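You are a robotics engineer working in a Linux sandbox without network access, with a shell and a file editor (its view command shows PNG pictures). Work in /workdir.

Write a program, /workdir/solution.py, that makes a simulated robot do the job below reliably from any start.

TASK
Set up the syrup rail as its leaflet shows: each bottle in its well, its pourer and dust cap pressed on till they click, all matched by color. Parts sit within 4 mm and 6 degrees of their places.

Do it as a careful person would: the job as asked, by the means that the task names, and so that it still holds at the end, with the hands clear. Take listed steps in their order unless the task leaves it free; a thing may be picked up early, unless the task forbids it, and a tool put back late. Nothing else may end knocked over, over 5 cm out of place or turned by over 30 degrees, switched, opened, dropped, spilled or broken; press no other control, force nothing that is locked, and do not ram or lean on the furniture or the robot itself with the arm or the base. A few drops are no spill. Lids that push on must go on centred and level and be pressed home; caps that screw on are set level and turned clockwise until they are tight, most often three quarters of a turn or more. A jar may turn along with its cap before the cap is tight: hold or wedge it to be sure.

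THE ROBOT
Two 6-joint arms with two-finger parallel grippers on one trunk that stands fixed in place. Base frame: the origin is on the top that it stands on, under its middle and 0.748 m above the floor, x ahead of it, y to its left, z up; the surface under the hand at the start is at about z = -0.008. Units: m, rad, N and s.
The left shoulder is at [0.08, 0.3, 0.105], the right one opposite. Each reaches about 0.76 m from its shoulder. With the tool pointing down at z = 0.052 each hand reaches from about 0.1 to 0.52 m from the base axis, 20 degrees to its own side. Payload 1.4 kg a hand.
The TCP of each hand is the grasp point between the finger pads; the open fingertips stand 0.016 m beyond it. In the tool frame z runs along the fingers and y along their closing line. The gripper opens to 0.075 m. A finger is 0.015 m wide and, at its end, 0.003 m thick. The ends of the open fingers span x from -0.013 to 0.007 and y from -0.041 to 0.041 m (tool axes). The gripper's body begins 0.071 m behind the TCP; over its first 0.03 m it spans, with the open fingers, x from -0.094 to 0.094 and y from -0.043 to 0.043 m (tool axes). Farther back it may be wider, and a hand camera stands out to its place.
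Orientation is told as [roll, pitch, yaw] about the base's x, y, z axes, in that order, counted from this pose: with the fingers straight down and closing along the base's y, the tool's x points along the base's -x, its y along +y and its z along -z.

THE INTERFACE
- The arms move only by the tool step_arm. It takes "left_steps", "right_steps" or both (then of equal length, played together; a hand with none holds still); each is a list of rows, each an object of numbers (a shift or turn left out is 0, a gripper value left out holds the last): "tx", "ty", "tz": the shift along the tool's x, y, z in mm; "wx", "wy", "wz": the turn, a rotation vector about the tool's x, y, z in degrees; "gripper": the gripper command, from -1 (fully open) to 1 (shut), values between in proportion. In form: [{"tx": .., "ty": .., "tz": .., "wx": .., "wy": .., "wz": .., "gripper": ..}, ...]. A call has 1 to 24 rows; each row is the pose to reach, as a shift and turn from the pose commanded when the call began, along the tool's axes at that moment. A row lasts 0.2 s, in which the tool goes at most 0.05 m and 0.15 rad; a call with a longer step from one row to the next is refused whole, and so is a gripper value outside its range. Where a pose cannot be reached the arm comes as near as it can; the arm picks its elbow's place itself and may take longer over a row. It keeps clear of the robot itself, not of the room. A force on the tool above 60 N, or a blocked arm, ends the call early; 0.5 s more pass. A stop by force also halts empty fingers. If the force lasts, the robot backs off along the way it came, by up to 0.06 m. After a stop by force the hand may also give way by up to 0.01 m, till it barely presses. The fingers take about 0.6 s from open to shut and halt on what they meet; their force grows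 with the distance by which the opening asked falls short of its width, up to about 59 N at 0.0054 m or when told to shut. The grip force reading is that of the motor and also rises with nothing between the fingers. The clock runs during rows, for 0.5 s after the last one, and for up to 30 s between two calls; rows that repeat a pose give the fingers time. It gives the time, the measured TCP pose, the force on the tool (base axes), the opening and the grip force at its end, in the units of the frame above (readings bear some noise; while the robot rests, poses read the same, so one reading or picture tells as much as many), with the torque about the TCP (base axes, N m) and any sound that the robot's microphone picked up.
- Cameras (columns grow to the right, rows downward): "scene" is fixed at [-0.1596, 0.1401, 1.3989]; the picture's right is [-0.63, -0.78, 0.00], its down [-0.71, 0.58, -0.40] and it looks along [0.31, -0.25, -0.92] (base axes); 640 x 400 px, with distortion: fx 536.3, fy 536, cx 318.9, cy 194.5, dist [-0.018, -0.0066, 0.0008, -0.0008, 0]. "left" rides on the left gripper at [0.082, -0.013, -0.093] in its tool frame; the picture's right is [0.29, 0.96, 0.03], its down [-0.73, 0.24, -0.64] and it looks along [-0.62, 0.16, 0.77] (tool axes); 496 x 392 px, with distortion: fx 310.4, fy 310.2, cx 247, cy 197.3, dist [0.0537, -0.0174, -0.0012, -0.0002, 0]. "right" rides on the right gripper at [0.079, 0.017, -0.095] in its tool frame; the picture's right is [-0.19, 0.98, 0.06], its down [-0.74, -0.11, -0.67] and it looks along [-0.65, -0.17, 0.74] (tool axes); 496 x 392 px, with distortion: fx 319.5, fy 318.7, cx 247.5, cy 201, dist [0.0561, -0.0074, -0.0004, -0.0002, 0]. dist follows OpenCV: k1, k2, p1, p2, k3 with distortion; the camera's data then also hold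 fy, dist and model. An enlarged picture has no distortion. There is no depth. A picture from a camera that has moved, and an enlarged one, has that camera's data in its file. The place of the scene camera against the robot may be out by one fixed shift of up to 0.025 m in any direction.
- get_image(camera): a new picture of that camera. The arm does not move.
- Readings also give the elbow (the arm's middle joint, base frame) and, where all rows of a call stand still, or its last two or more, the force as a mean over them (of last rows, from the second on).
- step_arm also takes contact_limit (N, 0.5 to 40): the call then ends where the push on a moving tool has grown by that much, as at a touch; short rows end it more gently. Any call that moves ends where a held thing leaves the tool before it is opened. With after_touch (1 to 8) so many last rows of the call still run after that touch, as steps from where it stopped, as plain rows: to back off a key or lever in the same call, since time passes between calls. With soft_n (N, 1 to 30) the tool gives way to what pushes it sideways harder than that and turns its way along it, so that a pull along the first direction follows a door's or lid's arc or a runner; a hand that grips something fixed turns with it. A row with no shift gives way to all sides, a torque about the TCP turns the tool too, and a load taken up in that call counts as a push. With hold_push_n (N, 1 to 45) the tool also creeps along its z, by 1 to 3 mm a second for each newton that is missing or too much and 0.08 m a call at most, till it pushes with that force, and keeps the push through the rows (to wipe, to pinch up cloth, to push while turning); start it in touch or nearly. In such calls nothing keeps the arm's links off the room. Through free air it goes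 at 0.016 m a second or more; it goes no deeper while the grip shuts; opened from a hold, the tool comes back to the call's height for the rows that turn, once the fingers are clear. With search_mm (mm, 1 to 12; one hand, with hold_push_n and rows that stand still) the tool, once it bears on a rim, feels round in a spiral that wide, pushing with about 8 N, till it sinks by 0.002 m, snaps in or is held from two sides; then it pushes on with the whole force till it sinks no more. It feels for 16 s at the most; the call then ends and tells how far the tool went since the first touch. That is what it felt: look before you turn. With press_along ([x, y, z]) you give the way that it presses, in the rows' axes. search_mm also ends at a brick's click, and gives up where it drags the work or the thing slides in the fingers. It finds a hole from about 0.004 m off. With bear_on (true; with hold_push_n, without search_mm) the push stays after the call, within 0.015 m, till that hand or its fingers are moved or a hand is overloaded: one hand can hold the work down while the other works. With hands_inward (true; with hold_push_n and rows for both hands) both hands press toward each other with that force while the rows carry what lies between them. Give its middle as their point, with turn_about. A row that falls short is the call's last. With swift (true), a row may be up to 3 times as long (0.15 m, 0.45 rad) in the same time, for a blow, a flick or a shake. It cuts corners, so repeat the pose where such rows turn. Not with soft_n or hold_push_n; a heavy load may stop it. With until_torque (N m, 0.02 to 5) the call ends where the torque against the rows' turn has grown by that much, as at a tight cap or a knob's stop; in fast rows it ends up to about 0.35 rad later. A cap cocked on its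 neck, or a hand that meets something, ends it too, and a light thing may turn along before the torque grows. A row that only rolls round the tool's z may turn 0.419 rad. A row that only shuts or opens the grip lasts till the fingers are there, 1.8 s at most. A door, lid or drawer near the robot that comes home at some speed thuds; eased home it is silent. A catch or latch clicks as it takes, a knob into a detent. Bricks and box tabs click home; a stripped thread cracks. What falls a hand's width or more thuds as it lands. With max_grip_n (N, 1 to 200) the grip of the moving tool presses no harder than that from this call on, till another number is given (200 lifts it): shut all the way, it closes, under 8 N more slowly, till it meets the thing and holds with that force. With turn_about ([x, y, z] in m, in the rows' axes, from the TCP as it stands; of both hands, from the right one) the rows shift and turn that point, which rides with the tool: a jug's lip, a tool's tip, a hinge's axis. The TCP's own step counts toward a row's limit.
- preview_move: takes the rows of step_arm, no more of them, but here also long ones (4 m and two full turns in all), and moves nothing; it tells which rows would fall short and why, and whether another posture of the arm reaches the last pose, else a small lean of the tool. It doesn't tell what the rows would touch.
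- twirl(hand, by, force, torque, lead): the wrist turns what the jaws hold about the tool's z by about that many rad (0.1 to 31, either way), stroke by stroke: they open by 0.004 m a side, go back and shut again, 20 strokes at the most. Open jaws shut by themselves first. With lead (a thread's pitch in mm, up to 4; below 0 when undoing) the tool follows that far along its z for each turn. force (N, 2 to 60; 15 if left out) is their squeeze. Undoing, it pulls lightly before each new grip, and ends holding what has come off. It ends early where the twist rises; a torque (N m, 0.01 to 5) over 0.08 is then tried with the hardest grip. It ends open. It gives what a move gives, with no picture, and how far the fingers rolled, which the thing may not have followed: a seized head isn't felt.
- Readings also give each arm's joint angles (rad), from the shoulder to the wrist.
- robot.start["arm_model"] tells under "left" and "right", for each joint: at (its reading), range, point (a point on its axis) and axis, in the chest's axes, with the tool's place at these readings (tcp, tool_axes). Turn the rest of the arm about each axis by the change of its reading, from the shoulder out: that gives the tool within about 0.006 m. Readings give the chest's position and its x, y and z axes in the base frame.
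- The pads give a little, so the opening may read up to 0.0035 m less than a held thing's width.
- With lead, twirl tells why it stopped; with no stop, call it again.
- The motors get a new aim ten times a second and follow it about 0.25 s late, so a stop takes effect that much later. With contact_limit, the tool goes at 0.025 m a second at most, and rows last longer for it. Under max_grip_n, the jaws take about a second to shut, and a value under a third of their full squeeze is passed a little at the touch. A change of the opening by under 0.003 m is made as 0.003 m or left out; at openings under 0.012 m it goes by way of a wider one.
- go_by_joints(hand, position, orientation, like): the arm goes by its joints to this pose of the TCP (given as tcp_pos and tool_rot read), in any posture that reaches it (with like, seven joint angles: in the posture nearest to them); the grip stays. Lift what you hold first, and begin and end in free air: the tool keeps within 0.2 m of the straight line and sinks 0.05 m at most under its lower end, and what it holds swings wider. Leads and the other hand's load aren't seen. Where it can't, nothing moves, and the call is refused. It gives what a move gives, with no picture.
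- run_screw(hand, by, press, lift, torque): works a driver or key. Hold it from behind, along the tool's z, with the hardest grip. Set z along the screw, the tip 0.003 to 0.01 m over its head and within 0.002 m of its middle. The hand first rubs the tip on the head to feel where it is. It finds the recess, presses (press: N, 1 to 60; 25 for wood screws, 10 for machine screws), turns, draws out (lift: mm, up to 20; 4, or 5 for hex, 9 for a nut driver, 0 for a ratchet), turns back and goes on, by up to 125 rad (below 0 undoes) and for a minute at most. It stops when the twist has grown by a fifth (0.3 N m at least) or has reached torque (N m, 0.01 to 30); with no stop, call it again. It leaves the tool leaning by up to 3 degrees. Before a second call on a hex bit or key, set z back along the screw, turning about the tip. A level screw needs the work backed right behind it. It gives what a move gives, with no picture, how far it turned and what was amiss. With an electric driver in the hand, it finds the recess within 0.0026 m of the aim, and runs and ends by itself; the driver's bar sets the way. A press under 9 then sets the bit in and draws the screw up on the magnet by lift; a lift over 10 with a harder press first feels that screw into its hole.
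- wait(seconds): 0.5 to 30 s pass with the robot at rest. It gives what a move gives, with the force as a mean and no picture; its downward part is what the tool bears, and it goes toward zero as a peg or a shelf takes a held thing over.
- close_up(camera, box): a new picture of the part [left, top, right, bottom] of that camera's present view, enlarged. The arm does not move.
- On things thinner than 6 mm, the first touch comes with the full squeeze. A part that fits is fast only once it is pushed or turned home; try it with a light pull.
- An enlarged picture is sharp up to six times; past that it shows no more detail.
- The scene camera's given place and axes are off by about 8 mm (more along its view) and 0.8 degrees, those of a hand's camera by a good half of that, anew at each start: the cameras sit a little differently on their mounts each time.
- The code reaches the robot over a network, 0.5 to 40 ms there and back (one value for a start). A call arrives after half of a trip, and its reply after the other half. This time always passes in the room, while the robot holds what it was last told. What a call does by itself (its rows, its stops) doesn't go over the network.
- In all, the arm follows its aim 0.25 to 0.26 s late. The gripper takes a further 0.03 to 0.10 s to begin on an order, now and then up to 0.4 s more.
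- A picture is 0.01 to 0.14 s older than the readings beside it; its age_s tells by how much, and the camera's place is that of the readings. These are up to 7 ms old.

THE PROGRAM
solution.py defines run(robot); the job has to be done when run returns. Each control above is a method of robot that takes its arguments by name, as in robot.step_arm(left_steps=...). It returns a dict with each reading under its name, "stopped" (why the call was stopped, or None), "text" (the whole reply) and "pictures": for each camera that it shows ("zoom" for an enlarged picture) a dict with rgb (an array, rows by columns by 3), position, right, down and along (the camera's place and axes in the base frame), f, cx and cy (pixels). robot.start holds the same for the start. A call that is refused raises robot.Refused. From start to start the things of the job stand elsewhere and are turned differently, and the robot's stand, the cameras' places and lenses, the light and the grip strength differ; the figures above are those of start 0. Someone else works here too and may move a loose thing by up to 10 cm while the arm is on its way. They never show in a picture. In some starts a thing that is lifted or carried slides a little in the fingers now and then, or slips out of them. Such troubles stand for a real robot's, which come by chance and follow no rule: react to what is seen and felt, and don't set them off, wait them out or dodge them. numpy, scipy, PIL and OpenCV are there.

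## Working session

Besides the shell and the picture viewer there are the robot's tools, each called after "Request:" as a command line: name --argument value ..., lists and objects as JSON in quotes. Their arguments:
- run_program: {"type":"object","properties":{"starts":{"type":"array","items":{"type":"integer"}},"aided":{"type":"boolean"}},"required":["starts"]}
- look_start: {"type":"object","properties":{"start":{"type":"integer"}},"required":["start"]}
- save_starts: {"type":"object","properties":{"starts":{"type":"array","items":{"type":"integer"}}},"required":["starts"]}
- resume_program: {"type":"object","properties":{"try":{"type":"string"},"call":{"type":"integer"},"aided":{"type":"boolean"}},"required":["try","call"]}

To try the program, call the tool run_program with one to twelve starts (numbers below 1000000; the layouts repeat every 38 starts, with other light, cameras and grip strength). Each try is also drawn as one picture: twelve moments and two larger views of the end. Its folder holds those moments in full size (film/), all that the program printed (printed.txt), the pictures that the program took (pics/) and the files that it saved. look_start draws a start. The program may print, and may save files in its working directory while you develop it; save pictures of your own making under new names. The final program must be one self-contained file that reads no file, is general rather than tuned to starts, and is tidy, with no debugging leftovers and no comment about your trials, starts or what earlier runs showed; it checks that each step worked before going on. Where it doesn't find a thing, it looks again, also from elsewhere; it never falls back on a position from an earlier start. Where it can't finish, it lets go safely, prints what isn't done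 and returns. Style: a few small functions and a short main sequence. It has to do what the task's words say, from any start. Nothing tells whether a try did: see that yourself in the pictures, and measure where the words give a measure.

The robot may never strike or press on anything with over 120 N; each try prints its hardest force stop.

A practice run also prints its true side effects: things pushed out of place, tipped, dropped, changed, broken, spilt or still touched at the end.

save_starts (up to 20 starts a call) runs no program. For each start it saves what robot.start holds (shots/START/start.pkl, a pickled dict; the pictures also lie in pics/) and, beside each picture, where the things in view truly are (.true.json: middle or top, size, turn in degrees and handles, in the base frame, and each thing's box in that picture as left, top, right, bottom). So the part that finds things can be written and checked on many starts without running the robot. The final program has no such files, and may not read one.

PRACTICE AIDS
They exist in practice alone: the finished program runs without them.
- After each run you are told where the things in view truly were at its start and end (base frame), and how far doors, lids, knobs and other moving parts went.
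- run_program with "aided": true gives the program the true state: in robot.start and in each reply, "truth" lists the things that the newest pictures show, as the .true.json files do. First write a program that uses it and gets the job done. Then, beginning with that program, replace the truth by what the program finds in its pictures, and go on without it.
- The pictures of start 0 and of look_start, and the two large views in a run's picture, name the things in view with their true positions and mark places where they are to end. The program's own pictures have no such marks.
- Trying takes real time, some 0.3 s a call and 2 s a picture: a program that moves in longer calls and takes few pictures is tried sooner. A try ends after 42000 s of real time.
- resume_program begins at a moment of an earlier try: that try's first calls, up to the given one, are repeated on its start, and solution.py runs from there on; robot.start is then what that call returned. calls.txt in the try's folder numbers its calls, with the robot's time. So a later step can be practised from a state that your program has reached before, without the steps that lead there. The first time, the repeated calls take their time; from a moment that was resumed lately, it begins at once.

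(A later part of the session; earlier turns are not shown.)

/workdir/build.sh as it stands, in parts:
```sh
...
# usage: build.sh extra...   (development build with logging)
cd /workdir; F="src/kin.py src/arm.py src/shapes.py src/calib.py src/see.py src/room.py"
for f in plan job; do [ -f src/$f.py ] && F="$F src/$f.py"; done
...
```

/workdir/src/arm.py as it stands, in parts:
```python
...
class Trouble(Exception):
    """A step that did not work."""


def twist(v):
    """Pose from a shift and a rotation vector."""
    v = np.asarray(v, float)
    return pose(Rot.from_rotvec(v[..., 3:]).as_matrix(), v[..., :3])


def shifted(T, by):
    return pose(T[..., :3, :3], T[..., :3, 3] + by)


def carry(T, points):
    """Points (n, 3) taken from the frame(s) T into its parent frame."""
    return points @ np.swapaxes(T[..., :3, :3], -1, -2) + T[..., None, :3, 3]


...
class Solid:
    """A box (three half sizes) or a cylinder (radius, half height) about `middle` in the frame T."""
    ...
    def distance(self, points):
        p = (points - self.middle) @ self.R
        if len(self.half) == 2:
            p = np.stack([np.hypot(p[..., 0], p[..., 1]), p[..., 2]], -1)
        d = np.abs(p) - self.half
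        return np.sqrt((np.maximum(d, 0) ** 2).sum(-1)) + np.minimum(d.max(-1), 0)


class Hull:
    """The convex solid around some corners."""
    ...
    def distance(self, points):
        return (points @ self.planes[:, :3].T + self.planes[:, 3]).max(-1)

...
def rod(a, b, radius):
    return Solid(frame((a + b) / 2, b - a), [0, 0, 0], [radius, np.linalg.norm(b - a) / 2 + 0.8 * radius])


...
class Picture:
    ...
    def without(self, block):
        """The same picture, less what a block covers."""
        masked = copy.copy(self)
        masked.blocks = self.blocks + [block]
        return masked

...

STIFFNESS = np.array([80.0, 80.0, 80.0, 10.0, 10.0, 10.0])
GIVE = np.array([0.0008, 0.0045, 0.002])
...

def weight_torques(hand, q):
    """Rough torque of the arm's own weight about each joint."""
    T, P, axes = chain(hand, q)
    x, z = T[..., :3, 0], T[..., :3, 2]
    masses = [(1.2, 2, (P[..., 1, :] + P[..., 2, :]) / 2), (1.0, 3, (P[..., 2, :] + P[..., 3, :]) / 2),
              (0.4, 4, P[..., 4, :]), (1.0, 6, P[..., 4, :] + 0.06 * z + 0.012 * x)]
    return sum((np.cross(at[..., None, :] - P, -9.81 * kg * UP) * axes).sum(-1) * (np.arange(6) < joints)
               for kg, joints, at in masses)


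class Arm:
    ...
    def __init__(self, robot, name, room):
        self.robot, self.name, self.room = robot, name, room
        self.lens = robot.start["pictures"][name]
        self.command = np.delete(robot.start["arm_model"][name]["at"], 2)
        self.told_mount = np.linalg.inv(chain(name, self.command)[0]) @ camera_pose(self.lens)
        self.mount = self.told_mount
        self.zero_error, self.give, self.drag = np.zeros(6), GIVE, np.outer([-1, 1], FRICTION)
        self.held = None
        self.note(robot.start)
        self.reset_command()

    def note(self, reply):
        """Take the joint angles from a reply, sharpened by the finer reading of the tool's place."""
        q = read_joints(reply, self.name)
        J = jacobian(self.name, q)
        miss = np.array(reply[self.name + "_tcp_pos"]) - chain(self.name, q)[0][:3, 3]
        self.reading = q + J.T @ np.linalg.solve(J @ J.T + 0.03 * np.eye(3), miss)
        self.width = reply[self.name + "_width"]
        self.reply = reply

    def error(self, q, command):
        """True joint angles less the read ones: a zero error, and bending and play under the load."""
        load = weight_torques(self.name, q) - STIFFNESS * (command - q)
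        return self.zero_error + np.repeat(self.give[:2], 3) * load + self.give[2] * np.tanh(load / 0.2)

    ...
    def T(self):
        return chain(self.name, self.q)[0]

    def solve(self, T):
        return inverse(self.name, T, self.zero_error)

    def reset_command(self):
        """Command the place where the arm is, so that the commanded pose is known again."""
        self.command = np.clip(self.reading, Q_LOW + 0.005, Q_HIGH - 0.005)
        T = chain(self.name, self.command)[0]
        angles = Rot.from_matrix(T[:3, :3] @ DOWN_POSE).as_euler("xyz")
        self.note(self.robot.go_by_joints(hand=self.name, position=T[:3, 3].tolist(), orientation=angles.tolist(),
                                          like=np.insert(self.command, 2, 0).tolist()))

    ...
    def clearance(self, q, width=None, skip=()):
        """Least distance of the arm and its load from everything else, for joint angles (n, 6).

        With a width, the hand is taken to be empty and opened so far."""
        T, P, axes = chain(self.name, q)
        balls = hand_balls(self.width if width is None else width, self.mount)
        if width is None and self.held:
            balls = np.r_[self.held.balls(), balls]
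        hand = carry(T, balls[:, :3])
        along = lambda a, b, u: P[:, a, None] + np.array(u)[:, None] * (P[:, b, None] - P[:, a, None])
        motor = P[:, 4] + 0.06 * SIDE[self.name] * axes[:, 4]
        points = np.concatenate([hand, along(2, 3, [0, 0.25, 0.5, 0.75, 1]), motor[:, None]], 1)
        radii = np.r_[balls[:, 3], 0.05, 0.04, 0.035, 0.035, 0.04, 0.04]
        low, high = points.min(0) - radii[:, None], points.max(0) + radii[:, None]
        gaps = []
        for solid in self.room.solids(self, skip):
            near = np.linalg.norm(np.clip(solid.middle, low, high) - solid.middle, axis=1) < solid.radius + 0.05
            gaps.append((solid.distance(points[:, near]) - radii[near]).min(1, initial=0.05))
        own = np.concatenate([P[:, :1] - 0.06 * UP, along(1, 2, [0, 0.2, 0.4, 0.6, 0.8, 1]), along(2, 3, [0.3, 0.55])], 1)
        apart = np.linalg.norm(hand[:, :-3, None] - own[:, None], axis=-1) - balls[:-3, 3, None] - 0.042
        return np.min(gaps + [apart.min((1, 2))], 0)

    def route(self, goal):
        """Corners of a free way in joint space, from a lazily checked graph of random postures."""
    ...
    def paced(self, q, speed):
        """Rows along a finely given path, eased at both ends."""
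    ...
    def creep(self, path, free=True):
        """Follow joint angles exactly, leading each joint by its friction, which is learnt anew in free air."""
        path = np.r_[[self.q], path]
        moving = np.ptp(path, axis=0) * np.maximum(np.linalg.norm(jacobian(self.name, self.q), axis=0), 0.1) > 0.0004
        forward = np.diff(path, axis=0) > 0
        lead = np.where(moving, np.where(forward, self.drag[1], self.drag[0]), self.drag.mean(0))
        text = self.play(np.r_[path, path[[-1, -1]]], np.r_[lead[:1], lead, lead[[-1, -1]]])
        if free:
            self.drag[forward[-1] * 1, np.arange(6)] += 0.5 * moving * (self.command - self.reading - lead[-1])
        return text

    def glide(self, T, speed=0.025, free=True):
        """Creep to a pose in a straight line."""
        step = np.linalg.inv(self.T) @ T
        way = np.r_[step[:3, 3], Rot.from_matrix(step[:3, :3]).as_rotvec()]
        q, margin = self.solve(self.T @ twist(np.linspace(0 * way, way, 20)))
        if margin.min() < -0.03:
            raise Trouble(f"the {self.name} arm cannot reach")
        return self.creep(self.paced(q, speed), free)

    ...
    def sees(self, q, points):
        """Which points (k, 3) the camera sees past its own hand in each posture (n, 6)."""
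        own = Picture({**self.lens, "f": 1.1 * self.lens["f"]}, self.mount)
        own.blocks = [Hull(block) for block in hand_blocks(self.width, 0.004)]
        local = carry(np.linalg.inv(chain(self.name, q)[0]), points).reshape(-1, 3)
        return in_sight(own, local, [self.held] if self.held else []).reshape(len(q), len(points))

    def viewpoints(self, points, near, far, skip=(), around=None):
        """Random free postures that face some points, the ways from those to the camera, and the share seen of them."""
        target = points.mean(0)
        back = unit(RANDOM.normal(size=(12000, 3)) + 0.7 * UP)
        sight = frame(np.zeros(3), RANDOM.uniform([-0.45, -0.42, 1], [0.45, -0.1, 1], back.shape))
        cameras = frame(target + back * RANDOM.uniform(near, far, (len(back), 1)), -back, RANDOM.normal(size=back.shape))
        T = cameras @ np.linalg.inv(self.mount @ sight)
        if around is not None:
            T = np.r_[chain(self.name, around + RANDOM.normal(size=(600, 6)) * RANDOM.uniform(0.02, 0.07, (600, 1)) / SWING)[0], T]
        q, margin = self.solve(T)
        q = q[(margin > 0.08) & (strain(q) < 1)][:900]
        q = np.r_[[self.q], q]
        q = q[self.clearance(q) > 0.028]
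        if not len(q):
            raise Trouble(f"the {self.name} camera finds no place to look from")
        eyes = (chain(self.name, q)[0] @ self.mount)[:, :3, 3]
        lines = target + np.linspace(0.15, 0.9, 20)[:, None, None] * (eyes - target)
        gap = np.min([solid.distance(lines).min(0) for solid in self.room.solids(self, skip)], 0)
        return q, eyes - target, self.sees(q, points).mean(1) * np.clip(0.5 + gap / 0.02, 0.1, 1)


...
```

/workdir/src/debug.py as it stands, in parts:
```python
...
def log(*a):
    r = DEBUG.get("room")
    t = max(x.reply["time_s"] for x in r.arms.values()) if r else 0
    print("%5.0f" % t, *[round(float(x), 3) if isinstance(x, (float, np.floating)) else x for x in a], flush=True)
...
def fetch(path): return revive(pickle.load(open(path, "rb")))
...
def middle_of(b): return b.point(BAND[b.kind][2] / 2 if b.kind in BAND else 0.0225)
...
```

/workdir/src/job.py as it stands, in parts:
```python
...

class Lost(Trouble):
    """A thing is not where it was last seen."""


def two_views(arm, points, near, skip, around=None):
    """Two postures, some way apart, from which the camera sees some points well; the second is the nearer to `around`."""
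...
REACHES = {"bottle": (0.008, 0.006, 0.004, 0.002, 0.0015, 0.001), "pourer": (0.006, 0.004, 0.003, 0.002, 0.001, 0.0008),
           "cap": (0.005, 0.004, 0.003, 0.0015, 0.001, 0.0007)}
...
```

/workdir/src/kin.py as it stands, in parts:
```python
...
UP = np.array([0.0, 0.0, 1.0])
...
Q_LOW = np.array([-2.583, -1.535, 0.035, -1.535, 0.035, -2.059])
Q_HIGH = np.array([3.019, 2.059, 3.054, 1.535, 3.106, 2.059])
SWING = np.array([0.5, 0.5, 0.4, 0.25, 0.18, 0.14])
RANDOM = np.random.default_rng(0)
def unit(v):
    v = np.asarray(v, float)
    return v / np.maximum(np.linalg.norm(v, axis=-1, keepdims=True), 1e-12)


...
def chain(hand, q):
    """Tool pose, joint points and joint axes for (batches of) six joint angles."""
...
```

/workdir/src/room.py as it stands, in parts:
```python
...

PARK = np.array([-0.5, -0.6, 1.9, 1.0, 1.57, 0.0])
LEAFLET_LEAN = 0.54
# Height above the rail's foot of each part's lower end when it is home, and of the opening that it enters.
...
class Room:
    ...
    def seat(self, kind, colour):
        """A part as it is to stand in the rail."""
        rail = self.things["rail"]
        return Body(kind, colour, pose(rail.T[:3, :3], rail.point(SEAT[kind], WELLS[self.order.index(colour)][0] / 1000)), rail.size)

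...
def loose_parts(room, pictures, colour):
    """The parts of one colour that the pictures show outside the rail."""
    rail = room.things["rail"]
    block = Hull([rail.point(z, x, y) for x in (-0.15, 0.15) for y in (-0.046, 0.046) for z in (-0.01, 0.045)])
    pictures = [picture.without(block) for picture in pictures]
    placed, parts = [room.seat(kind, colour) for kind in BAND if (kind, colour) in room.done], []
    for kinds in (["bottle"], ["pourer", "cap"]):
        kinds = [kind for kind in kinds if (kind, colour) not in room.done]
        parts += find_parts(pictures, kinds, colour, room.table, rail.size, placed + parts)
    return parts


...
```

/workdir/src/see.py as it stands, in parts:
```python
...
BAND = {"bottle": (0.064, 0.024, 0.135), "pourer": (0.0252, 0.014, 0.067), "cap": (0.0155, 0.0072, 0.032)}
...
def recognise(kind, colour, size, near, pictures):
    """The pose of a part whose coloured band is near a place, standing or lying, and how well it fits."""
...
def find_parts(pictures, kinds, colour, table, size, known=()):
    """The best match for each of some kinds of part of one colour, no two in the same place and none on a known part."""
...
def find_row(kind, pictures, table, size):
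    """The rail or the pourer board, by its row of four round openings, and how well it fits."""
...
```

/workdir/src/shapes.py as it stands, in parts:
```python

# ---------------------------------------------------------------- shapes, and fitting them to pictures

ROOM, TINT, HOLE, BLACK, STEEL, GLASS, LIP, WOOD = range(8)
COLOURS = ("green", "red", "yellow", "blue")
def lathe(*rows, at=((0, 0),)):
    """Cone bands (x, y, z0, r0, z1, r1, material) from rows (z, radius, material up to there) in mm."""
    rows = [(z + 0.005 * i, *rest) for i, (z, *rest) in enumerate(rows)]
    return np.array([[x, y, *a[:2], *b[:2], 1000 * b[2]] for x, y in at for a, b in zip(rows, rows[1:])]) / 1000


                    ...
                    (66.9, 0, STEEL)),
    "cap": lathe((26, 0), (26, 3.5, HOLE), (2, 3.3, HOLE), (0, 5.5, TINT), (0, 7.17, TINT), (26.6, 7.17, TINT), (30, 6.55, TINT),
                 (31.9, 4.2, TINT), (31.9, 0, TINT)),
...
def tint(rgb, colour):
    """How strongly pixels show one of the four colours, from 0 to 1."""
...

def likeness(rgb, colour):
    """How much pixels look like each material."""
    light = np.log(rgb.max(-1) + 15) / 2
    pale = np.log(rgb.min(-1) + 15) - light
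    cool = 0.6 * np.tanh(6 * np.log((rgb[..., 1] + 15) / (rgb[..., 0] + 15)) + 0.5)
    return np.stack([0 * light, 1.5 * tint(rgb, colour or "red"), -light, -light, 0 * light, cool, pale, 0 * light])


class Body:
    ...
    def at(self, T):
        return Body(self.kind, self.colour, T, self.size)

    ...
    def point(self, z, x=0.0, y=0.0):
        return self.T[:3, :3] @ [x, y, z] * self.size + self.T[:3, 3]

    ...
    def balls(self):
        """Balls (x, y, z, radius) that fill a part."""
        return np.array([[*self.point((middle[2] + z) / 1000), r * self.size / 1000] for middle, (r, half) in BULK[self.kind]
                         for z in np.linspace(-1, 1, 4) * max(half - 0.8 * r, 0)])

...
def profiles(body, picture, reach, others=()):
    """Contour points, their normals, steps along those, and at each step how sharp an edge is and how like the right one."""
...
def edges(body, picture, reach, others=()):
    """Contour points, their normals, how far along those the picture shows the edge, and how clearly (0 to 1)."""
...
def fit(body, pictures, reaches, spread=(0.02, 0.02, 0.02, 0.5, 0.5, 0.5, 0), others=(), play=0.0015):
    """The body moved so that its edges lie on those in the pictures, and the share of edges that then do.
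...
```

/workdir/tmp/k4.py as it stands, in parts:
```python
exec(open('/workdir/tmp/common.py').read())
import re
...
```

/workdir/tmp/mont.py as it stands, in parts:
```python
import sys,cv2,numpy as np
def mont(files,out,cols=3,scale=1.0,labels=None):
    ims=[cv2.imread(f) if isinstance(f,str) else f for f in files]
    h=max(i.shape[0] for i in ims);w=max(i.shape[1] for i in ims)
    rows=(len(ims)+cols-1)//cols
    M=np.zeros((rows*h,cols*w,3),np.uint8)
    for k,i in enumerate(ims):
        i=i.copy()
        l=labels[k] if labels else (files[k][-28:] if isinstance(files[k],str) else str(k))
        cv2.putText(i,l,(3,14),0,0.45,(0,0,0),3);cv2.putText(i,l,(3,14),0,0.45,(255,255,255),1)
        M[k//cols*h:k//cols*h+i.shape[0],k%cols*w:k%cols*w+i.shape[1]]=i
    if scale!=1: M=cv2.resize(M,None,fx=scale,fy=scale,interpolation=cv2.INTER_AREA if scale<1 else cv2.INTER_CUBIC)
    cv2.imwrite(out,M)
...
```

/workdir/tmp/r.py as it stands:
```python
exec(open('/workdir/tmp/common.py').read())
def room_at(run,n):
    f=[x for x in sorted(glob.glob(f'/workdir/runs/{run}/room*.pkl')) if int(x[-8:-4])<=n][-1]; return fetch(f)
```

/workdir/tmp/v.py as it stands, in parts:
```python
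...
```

```bash
cd /workdir && cp -r src src_022 && python3 - <<'E'
import sys; sys.path.insert(0,'tmp'); from ed import *
# ---- shapes
fn('shapes','likeness','''
def likeness(rgb, colour):
    """How much pixels look like each material."""
    light, dyed = np.log(rgb.max(-1) + 15) / 2, tint(rgb, colour or "red")
    pale = np.log(rgb.min(-1) + 15) - light
    cool = 0.6 * (1 + np.tanh(6 * np.log((rgb[..., 1] + 15) / (rgb[..., 0] + 15)) + 0.5)) * (1 - 4 * dyed).clip(0)
    return np.stack([0 * light, 1.5 * dyed, -light, -light, 0 * light, cool, pale, 0 * light])
''')
sub('shapes','''"cap": lathe((26, 0), (26, 3.5, HOLE), (2, 3.3, HOLE), (0, 5.5, TINT), (0, 7.17, TINT), (26.6, 7.17, TINT), (30, 6.55, TINT),''',
 '''"cap": lathe((26, 0), (26, 3.6, HOLE), (0.8, 3.9, HOLE), (0, 4.7, TINT), (0, 7.17, TINT), (26.6, 7.17, TINT), (30, 6.55, TINT),''')
fn('shapes','slide','''
def slide(body, pictures, reach, others=()):
    """The body shifted to where its outline as a whole meets the most edges."""
    shifts = np.array(list(itertools.product(np.linspace(-reach, reach, 21), repeat=3)))
    met = -0.06 * (shifts ** 2).sum(1) / reach ** 2
    for picture in pictures:
        _, normals, steps, _, clear = profiles(body, picture, reach, others)
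        index = np.rint((shifts @ normals.T - steps[0]) / (steps[1] - steps[0])).astype(int).clip(0, len(steps) - 1)
        met += (np.tanh(clear / 0.1) ** 2)[np.arange(len(clear)), index].sum(1) / (len(clear) + 10)
    return body.at(shifted(body.T, shifts[np.argmax(met)]))
''')
open('src/shapes.py','a').write('''

def locate(body, pictures, reach, turn=(0, 0, 0), others=()):
    """`fit` after a search up to `reach` away."""
    return fit(slide(body, pictures, reach, others), pictures, np.geomspace(0.22 * reach, 0.001, 4), [reach / 3] * 3 + [*turn, 0], others)
''')
E
cat > tmp/t1.py <<'E'
exec(open('/workdir/tmp/common.py').read())
import collections
R=collections.defaultdict(list)
for f in sorted(glob.glob('runs/022*/s0*.pkl')+glob.glob('runs/022*/s1*.pkl')):
    tag=f[:-4].split('_')[-1]
    if tag not in sys.argv[1:]: continue
    d=fetch(f); b=d['before']; P=d['pictures']
    if tag=='hover': o,s=locate(b,P,.008,(.03,.03,0))
    if tag=='stack': o,s=locate(b,P,.025)
    if tag=='aim': o,s=locate(b,P,.006)
    if tag=='rail': o,s=locate(b,P,.025,(0,0,.03))
    if tag=='held': o,s=fit(b,P,REACHES[b.kind],(0.0005, 0.004, 0.008, 0.2, 0.02, 0, 0))
    if tag=='inspect': o,s=recognise(b.kind,b.colour,b.size,b.point(BAND[b.kind][0]),P)
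    R[tag,b.kind].append((round(float(s),2),round(float(np.linalg.norm(middle_of(o)-middle_of(d['found']))*1000),1),f.split('start')[1].replace('/s',':')[:7],(b.colour or ' ')[0]))
for k,v in R.items():
    print(k,len(v),np.percentile([x[0] for x in v],[10,50,90]),np.percentile([x[1] for x in v],[50,90]),'\n  low',sorted(v)[:5],'\n  far',sorted(v,key=lambda x:-x[1])[:5])
E
time python3 tmp/t1.py hover stack aim rail held
```

```text
('hover', 'bottle') 86 [0.43 0.5  0.59] [0.   0.25] 
  low [(0.13, 4.1, '13:0417', 'b'), (0.27, 0.4, '13:0211', 'g'), (0.29, 0.3, '4:0226_', 'r'), (0.37, 0.2, '19:0460', 'y'), (0.39, 0.2, '19:0195', 'g')] 
  far [(0.43, 4.2, '19:0362', 'b'), (0.13, 4.1, '13:0417', 'b'), (0.48, 3.0, '13:0209', 'g'), (0.42, 2.1, '13:0469', 'b'), (0.43, 1.3, '13:0437', 'b')]
('held', 'bottle') 94 [0.38 0.46 0.55] [0.  0.2] 
  low [(0.25, 0.0, '11:0283', 'r'), (0.31, 0.0, '11:0288', 'r'), (0.33, 0.0, '11:0326', 'y'), (0.34, 3.4, '13:0441', 'b'), (0.35, 0.0, '11:0345', 'y')] 
  far [(0.49, 6.3, '4:0198_', 'g'), (0.46, 6.1, '30:0333', 'b'), (0.5, 6.1, '30:0455', 'b'), (0.47, 4.3, '13:0215', 'g'), (0.34, 3.4, '13:0441', 'b')]
('rail', 'rail') 29 [0.24 0.29 0.44] [0.1 0.3] 
  low [(0.2, 1.6, '20:0391', ' '), (0.21, 1.3, '4:0442_', ' '), (0.22, 0.0, '30:0403', ' '), (0.24, 0.1, '19:0474', ' '), (0.25, 0.0, '4:0384_', ' ')] 
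  far [(0.2, 1.6, '20:0391', ' '), (0.21, 1.3, '4:0442_', ' '), (0.27, 0.3, '11:0426', ' '), (0.28, 0.3, '2:0389_', ' '), (0.41, 0.3, '20:0275', ' ')]
('hover', 'pourer') 70 [0.31 0.43 0.5 ] [0.1  0.42] 
  low [(0.17, 2.2, '19:0691', 'y'), (0.22, 0.8, '20:0763', 'r'), (0.26, 0.4, '20:0506', 'r'), (0.26, 0.4, '2:0550_', 'r'), (0.3, 0.2, '11:0496', 'g')] 
  far [(0.31, 3.5, '19:0730', 'g'), (0.17, 2.2, '19:0691', 'y'), (0.35, 1.7, '2:0816_', 'b'), (0.33, 1.4, '19:1073', 'g'), (0.32, 1.1, '19:0728', 'g')]
('held', 'pourer') 55 [0.31 0.42 0.51] [0. 0.] 
  low [(0.08, 0.0, '19:0595', 'g'), (0.1, 0.0, '4:0587_', 'b'), (0.14, 0.0, '4:0560_', 'y'), (0.18, 0.0, '2:0630_', 'b'), (0.2, 0.0, '2:0789_', 'b')] 
  far [(0.48, 0.0, '11:0473', 'g'), (0.53, 0.0, '11:0502', 'g'), (0.4, 0.0, '11:0515', 'g'), (0.43, 0.0, '11:0521', 'g'), (0.44, 0.0, '11:0635', 'y')]
('stack', 'bottle') 20 [0.23 0.3  0.36] [0.1  0.61] 
  low [(0.22, 0.1, '19:0641', 'r'), (0.22, 0.1, '2:0457_', 'g'), (0.23, 0.0, '19:0917', 'b'), (0.23, 0.2, '2:1379_', 'g'), (0.26, 0.0, '20:0642', 'b')] 
  far [(0.27, 28.8, '2:1549_', 'g'), (0.28, 0.7, '2:0952_', 'g'), (0.36, 0.6, '2:1253_', 'b'), (0.3, 0.4, '2:1183_', 'r'), (0.35, 0.3, '11:0509', 'g')]
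('aim', 'bottle') 26 [0.24 0.3  0.45] [0.1  0.15] 
  low [(0.18, 0.1, '11:0522', 'g'), (0.21, 0.1, '2:0748_', 'r'), (0.24, 0.0, '4:0679_', 'y'), (0.24, 0.1, '2:0592_', 'y'), (0.25, 0.1, '11:0704', 'b')] 
  far [(0.27, 0.3, '11:0710', 'b'), (0.36, 0.3, '2:0684_', 'g'), (0.3, 0.2, '2:0678_', 'g'), (0.28, 0.1, '11:0516', 'g'), (0.18, 0.1, '11:0522', 'g')]
('hover', 'cap') 18 [0.3  0.49 0.59] [0.25 0.53] 
  low [(0.12, 0.1, '2:1220_', 'y'), (0.26, 0.6, '2:1218_', 'y'), (0.32, 0.3, '2:0940_', 'g'), (0.38, 0.4, '2:0938_', 'g'), (0.43, 0.0, '2:1539_', 'g')] 
  far [(0.65, 0.7, '2:1239_', 'b'), (0.26, 0.6, '2:1218_', 'y'), (0.51, 0.5, '2:1110_', 'r'), (0.38, 0.4, '2:0938_', 'g'), (0.53, 0.4, '2:1140_', 'r')]
('held', 'cap') 11 [0.31 0.41 0.49] [0.1 0.5] 
  low [(0.18, 0.4, '2:1189_', 'r'), (0.31, 0.0, '2:1146_', 'r'), (0.34, 0.0, '2:1543_', 'g'), (0.36, 0.2, '2:1372_', 'g'), (0.36, 1.0, '2:0944_', 'g')] 
  far [(0.36, 1.0, '2:0944_', 'g'), (0.59, 0.5, '2:1245_', 'b'), (0.18, 0.4, '2:1189_', 'r'), (0.36, 0.2, '2:1372_', 'g'), (0.49, 0.1, '2:1177_', 'r')]
('aim', 'pourer') 2 [0.45 0.48 0.52] [0.1  0.18] 
  low [(0.44, 0.2, '2:1260_', 'b'), (0.53, 0.0, '2:1266_', 'b')] 
  far [(0.44, 0.2, '2:1260_', 'b'), (0.53, 0.0, '2:1266_', 'b')]
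real	0m11.960s
user	0m11.401s
sys	0m0.368s
```

```bash
cd /workdir && cat > tmp/t2.py <<'E'
exec(open('/workdir/tmp/common.py').read())
for tag in('rail','stack'):
    R=[];G=[]
    for f in sorted(glob.glob(f'runs/022*/s*_{tag}.pkl')):
        d=fetch(f); b=d['found']; P=d['pictures']
        for k in range(5):
            a=RANDOM.uniform(0,7); r=RANDOM.uniform(.04,.1) if k else .015
            try: o,s=locate(b.at(shifted(b.T,r*np.array([np.cos(a),np.sin(a),0]))),P,.025,(0,0,.03))
            except Exception as e: print(e); continue
            (G if np.linalg.norm(o.T[:3,3]-b.T[:3,3])<.006 else R).append((round(float(s),2),round(np.linalg.norm(o.T[:3,3]-b.T[:3,3])*1000)))
    print(tag,'good',len(G),sorted(G)[:6],'bad',len(R),sorted(R)[-14:])
E
python3 tmp/t2.py; C=4 Z=.62 B=1 python3 tmp/v.py 022_start2 1259 1260 1265 1266
```

```text
rail good 29 [(0.21, 1), (0.22, 0), (0.24, 0), (0.25, 0), (0.25, 0), (0.26, 0)] bad 116 [(0.26, 90), (0.27, 72), (0.28, 68), (0.3, 74), (0.33, 74), (0.34, 74), (0.35, 69), (0.35, 70), (0.36, 70), (0.37, 70), (0.38, 74), (0.39, 70), (0.51, 77), (0.6, 71)]
stack good 20 [(0.22, 0), (0.22, 0), (0.23, 0), (0.23, 0), (0.26, 0), (0.27, 0)] bad 80 [(0.09, 85), (0.1, 88), (0.11, 76), (0.12, 88), (0.13, 73), (0.15, 71), (0.15, 98), (0.17, 70), (0.21, 68), (0.23, 70), (0.26, 29), (0.27, 29), (0.27, 29), (0.27, 29)]
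```

View /workdir/tmp/a.png

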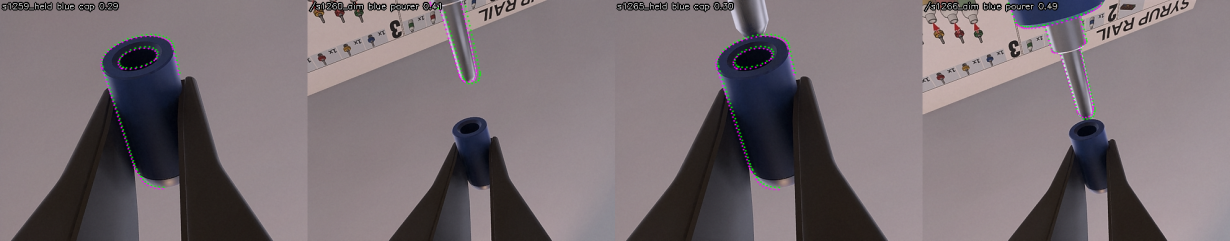

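```bash
cd /workdir && ls runs/022*/sweep*.pkl | sed 's/.*start//;s/.sweep/:/;s/.pkl//' | tr '\n' ' '; grep -h -E "\] rail rail" runs/022*/printed.txt | sed 's/.*moved \[//;s/\].*//' | python3 -c "
import sys,numpy as np
print(np.sort(np.linalg.norm(np.loadtxt(sys.stdin),axis=1)).round())"; cat > tmp/t3.py <<'E'
exec(open('/workdir/tmp/r.py').read())
for run,n in(('022_start2',1531),('022_start2',1103),('022_start2',542),('022_start19',355),('022_start11',854)):
    r=room_at(run,n); pics=fetch(f'runs/{run}/sweep{n:04d}.pkl'); old=room_at(run,n-1)
    rail,score=find_row('rail',pics,r.table,r.things['rail'].size); print(run,n,round(score,2),(rail.T[:3,3]-old.things['rail'].T[:3,3])*1000,(r.things['rail'].T[:3,3]-old.things['rail'].T[:3,3])*1000)
    for k,c in r.done:
        if k=='bottle':
            for b in find_parts(pics,[k],c,r.table,r.things['rail'].size): print('  ',c,round(b.score,2),b.T[:3,2],(b.point(.064)-old.seat(k,c).point(.064))*1000)
E
python3 tmp/t3.py
```

```text
11:0199 11:0623 11:0854 13:0202 19:0187 19:0355 19:0867 19:1067 2:0182 2:0542 2:1103 2:1531 20:0195 20:0498 20:0591 20:0754 30:0182 30:9999 4:0186 7:0183 [ 0.  1.  1.  1.  1.  1.  1.  1.  1.  1.  1.  1.  2.  2.  2.  2.  2.  2.
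  2.  2.  2.  3.  3.  3.  3.  3.  5.  6. 10.]
022_start2 1531 0.2 [-4.09 -1.12 -1.03] [-12.31   2.78   0.  ]
   yellow 0.04 [-0.01  0.    1.  ] [-2.94 -0.48  0.55]
   blue 0.07 [0. 0. 1.] [-4.73 -2.76 -0.48]
   red 0.05 [0.01 0.01 1.  ] [-1.68  1.46  6.06]
022_start2 1103 0.23 [-3.23 -1.07  0.31] [-1.26 -1.04  0.  ]
   yellow 0.09 [-0.01  0.01  1.  ] [-1.51 -0.08 -1.36]
   blue 0.12 [ 0.01 -0.01  1.  ] [-2.18 -1.96  0.  ]
   red 0.06 [ 0.02 -0.    1.  ] [  1.83   0.36 -10.7 ]
   green 0.09 [ 0.01 -0.01  1.  ] [-1.05 -1.4   3.26]
022_start2 542 0.18 [ 1.09 -2.03 -6.25] [ 0.62 -1.85  0.  ]
   yellow 0.1 [0. 0. 1.] [ 0.88  0.39 -2.69]
   blue 0.16 [ 0. -0.  1.] [ 2.28 -2.13 -4.58]
   green 0.12 [ 0.01 -0.    1.  ] [-0.6  -2.24 -2.88]
   red 0.11 [0.01 0.   1.  ] [ 0.05 -1.89 -3.46]
022_start19 355 0.51 [ 0.72 -1.15 -3.24] [-0.18 -0.96 -0.3 ]
   green 0.1 [ 0.01 -0.    1.  ] [-0.18 -1.07 -1.07]
022_start11 854 0.12 [-25.63 256.29   8.44] [-2.57 -1.34  0.  ]
   yellow 0.07 [0.01 0.   1.  ] [-2.7  -2.1  -0.94]
   blue 0.02 [0.87 0.49 0.01] [ 68.7   58.73 -75.52]
   green 0.13 [0.01 0.   1.  ] [-1.8  -0.7   2.72]
   red 0.07 [ 0.01 -0.    1.  ] [-3.93 -1.65 -1.59]
```

```bash
cd /workdir && python3 - <<'E'
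import sys; sys.path.insert(0,'tmp'); from ed import *
sub('arm','''    """A step that did not work."""
''','''    """A step that did not work."""


class Barred(Trouble):
    """The robot would not take a posture."""


class Lost(Trouble):
    """A thing is not where it was last seen."""
''')
sub('job','''class Lost(Trouble):
    """A thing is not where it was last seen."""


''','')
sub('arm','self.held = None\n        self.note(robot.start)','self.held, self.shunned = None, []\n        self.note(robot.start)')
fn('arm','play','''
    def rows(self, aims):
        """The motors' aims (n, 6) as rows of steps."""
        steps = np.linalg.inv(chain(self.name, self.command)[0]) @ chain(self.name, aims)[0]
        numbers = np.c_[steps[:, :3, 3] * 1000, Rot.from_matrix(steps[:, :3, :3]).as_rotvec(degrees=True)]
        return {self.name + "_steps": [dict(zip(("tx", "ty", "tz", "wx", "wy", "wz"), row)) for row in numbers.tolist()]}

    def allows(self, T):
        """Ask the robot whether it would take a pose; if not, the posture is shunned."""
        q = self.solve(T)[0]
        barred = "no clear posture" in self.robot.preview_move(**self.rows(q[None] - self.zero_error))["text"]
        self.shunned += [q] * barred
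        return not barred

    def play(self, path, lead):
        """Send true joint angles as rows, with the motors' aims ahead of them by `lead`."""
        rough = path - self.zero_error
        aims = np.clip(path - self.error(rough, rough + lead) + lead, Q_LOW + 0.005, Q_HIGH - 0.005)
        for part in np.array_split(np.arange(len(aims)), (len(aims) + 23) // 24):
            try:
                self.note(self.robot.step_arm(**self.rows(aims[part]), swift=True))
                self.command = aims[part[-1]]
                stopped = self.reply["stopped"]
                barred = "out of reach" in self.reply["text"] or np.abs(self.q - path[part[-1]]).max() > 0.2
            except self.robot.Refused:
                stopped, barred = None, True
            if stopped or barred:
                log("STOP", stopped, self.reading, aims[part[-1]])
                self.reset_command()
                raise Trouble(f"the {self.name} arm was {stopped}") if stopped else Barred(f"the {self.name} arm fell short")
''')
sub('arm','''        self.reply = reply
''','''        self.clicks += any(line.startswith("heard") and ("snap" in line or "click" in line) for line in reply["text"].splitlines())
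        self.reply = reply
''')
sub('arm','self.held, self.shunned = None, []','self.held, self.shunned, self.clicks = None, [], 0')
sub('arm','''        own = np.concatenate([P[:, :1] - 0.06 * UP, along(1, 2, [0, 0.2, 0.4, 0.6, 0.8, 1]), along(2, 3, [0.3, 0.55])], 1)
        apart = np.linalg.norm(hand[:, :-3, None] - own[:, None], axis=-1) - balls[:-3, 3, None] - 0.042
        return np.min(gaps + [apart.min((1, 2))], 0)
''','''        gaps += [0.5 * (np.linalg.norm((q - bad) * SWING, axis=1) - 0.05) for bad in self.shunned]
        return np.min(gaps + [self.own_clearance(q, balls[:-3])], 0)

    def own_clearance(self, q, balls):
        """Least distance of balls that ride with the tool from the arm's own base and links."""
        T, P, _ = chain(self.name, q)
        own = np.concatenate([P[:, :1] - 0.06 * UP, between(P, 1, [0, 0.2, 0.4, 0.6, 0.8, 1]), between(P, 2, [0.3, 0.55])], 1)
        radii = balls[:, 3, None] + np.r_[0.058, 0.056, [0.044] * 7]
        return (np.linalg.norm(carry(T, balls[:, :3])[:, :, None] - own[:, None], axis=-1) - radii).min((1, 2))
''')
sub('arm','''        hand = carry(T, balls[:, :3])
        along = lambda a, b, u: P[:, a, None] + np.array(u)[:, None] * (P[:, b, None] - P[:, a, None])
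''','')
sub('arm','[hand, along(2, 3, [0, 0.25, 0.5, 0.75, 1]), motor','[carry(T, balls[:, :3]), between(P, 2, [0, 0.25, 0.5, 0.75, 1]), motor')
sub('arm','''def weight_torques(''','''def between(joints, link, shares):
    """Points along one link of the arm, from the joint points (n, 6, 3)."""
    return joints[:, link, None] + np.array(shares)[:, None] * (joints[:, link + 1, None] - joints[:, link, None])


def weight_torques(''')
fn('arm','go','''
    def travel(self, a, b):
        """Go from one posture to another, creeping where it is narrow."""
        q = np.linspace(a, b, 40)
        wide = np.flatnonzero(self.clearance(q) > 0.02)
        first, last = wide[[0, -1]] if len(wide) > 4 else (39, 39)
        if first > 0:
            self.creep(self.paced(q[:first + 1], 0.05), free=False)
        if last > first:
            self.play(self.paced(q[first:last + 1], 0.17 if self.held else 0.25), self.drag.mean(0))
        if last < 39:
            self.creep(self.paced(q[last:], 0.05), free=False)

    def go(self, goal):
        """Travel to joint angles by a free way, and by another if the robot bars that one."""
        for _ in range(3):
            corners = self.route(goal)
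            try:
                for a, b in zip(corners, corners[1:]):
                    self.travel(a, b)
                return
            except Barred:
                if np.abs(self.q - b).max() > 0.2:
                    self.shunned.append(self.q + 0.2 * unit(b - self.q))
        raise Barred(f"the {self.name} arm does not get there")
''')
sub('arm','text = self.play(np.r_[path, path[[-1, -1]]]','self.play(np.r_[path, path[[-1, -1]]]')
sub('arm','''(self.command - self.reading - lead[-1])
        return text
''','''(self.command - self.reading - lead[-1])
''')
sub('arm','return self.creep(self.paced(q, speed), free)','self.creep(self.paced(q, speed), free)')
sub('arm','''        q = np.r_[[self.q], q]
        q = q[self.clearance(q) > 0.028]
        if not len(q):
            raise Trouble(f"the {self.name} camera finds no place to look from")
        eyes = (chain(self.name, q)[0] @ self.mount)[:, :3, 3]
        lines = target + np.linspace(0.15, 0.9, 20)[:, None, None] * (eyes - target)
        gap = np.min([solid.distance(lines).min(0) for solid in self.room.solids(self, skip)], 0)
        return q, eyes - target, self.sees(q, points).mean(1) * np.clip(0.5 + gap / 0.02, 0.1, 1)
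''','''        q = np.r_[[PARK], q]
        q = q[np.r_[True, self.clearance(q)[1:] > 0.028]]
        ways = (chain(self.name, q)[0] @ self.mount)[:, :3, 3] - target
        lines = (points[::4] + target)[:, None, None] / 2 + np.geomspace(0.06, 0.9, 14)[:, None, None] * ways
        gap = np.min([solid.distance(lines).min(1) for solid in self.room.solids(self, skip)], 0)
        return q, ways, self.sees(q, points).mean(1) * np.clip(0.5 + gap / 0.006, 0.1, 1).mean(0)
''')
sub('room','PARK = np.array([-0.5, -0.6, 1.9, 1.0, 1.57, 0.0])\n','')
sub('arm','STIFFNESS = np.array','PARK = np.array([-0.5, -0.6, 1.9, 1.0, 1.57, 0.0])\nSTIFFNESS = np.array')
fn('room','solids','''
    def fixtures(self):
        """The robot's post and feet, the leaflet and the cloth."""
        feet = [Solid(np.eye(4), [0.06, y, 0], [0.04, 0.1, 0.022]) for y in (-0.3, 0.3)] + [Solid(np.eye(4), [0, 0, 0], [0.055, 0.04])]
        return feet + [rod(np.zeros(3), np.array([-0.1, 0, 0.6]), 0.06), self.leaflet] + self.heaps

    def solids(self, arm, skip=()):
        solids = [Solid(np.eye(4), [0, 0, self.table - 1.003], [3, 3, 1])] + self.fixtures()
        if not self.surveyed and "unknown" not in skip:
            solids.append(Solid(np.eye(4), [0.6, 0, 0], [0.52, 1.5, 0.15 if len(self.done) <= len(COLOURS) else 0.2]))
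        others = [a for a in self.arms.values() if a is not arm] + [t for name, t in self.things.items() if name not in skip]
        return solids + [solid for other in others for solid in other.solids()]

    def rail_block(self):
        return Hull([self.things["rail"].point(z, x, y) for x in (-0.15, 0.15) for y in (-0.046, 0.046) for z in (-0.01, 0.045)])
''')
sub('room','''    block = Hull([rail.point(z, x, y) for x in (-0.15, 0.15) for y in (-0.046, 0.046) for z in (-0.01, 0.045)])
    pictures = [picture.without(block) for picture in pictures]
''','''    pictures = [picture.without(room.rail_block()) for picture in pictures]
''')
E
grep -n "heard" runs/022_start2/printed.txt | head -2; grep -h "heard" runs/0*/printed.txt | sed 's/.*TEXT//' | sort | uniq -c | sort -rn | head
```

```text
108:  832    TEXT heard: snap
137:  963    TEXT heard: snap
     14  heard: snap
      1 heard: thud
      1  heard: thud
      1  1412    SOUND heard: snap
      1  1319    SOUND heard: snap
      1  1049    SOUND heard: snap
```

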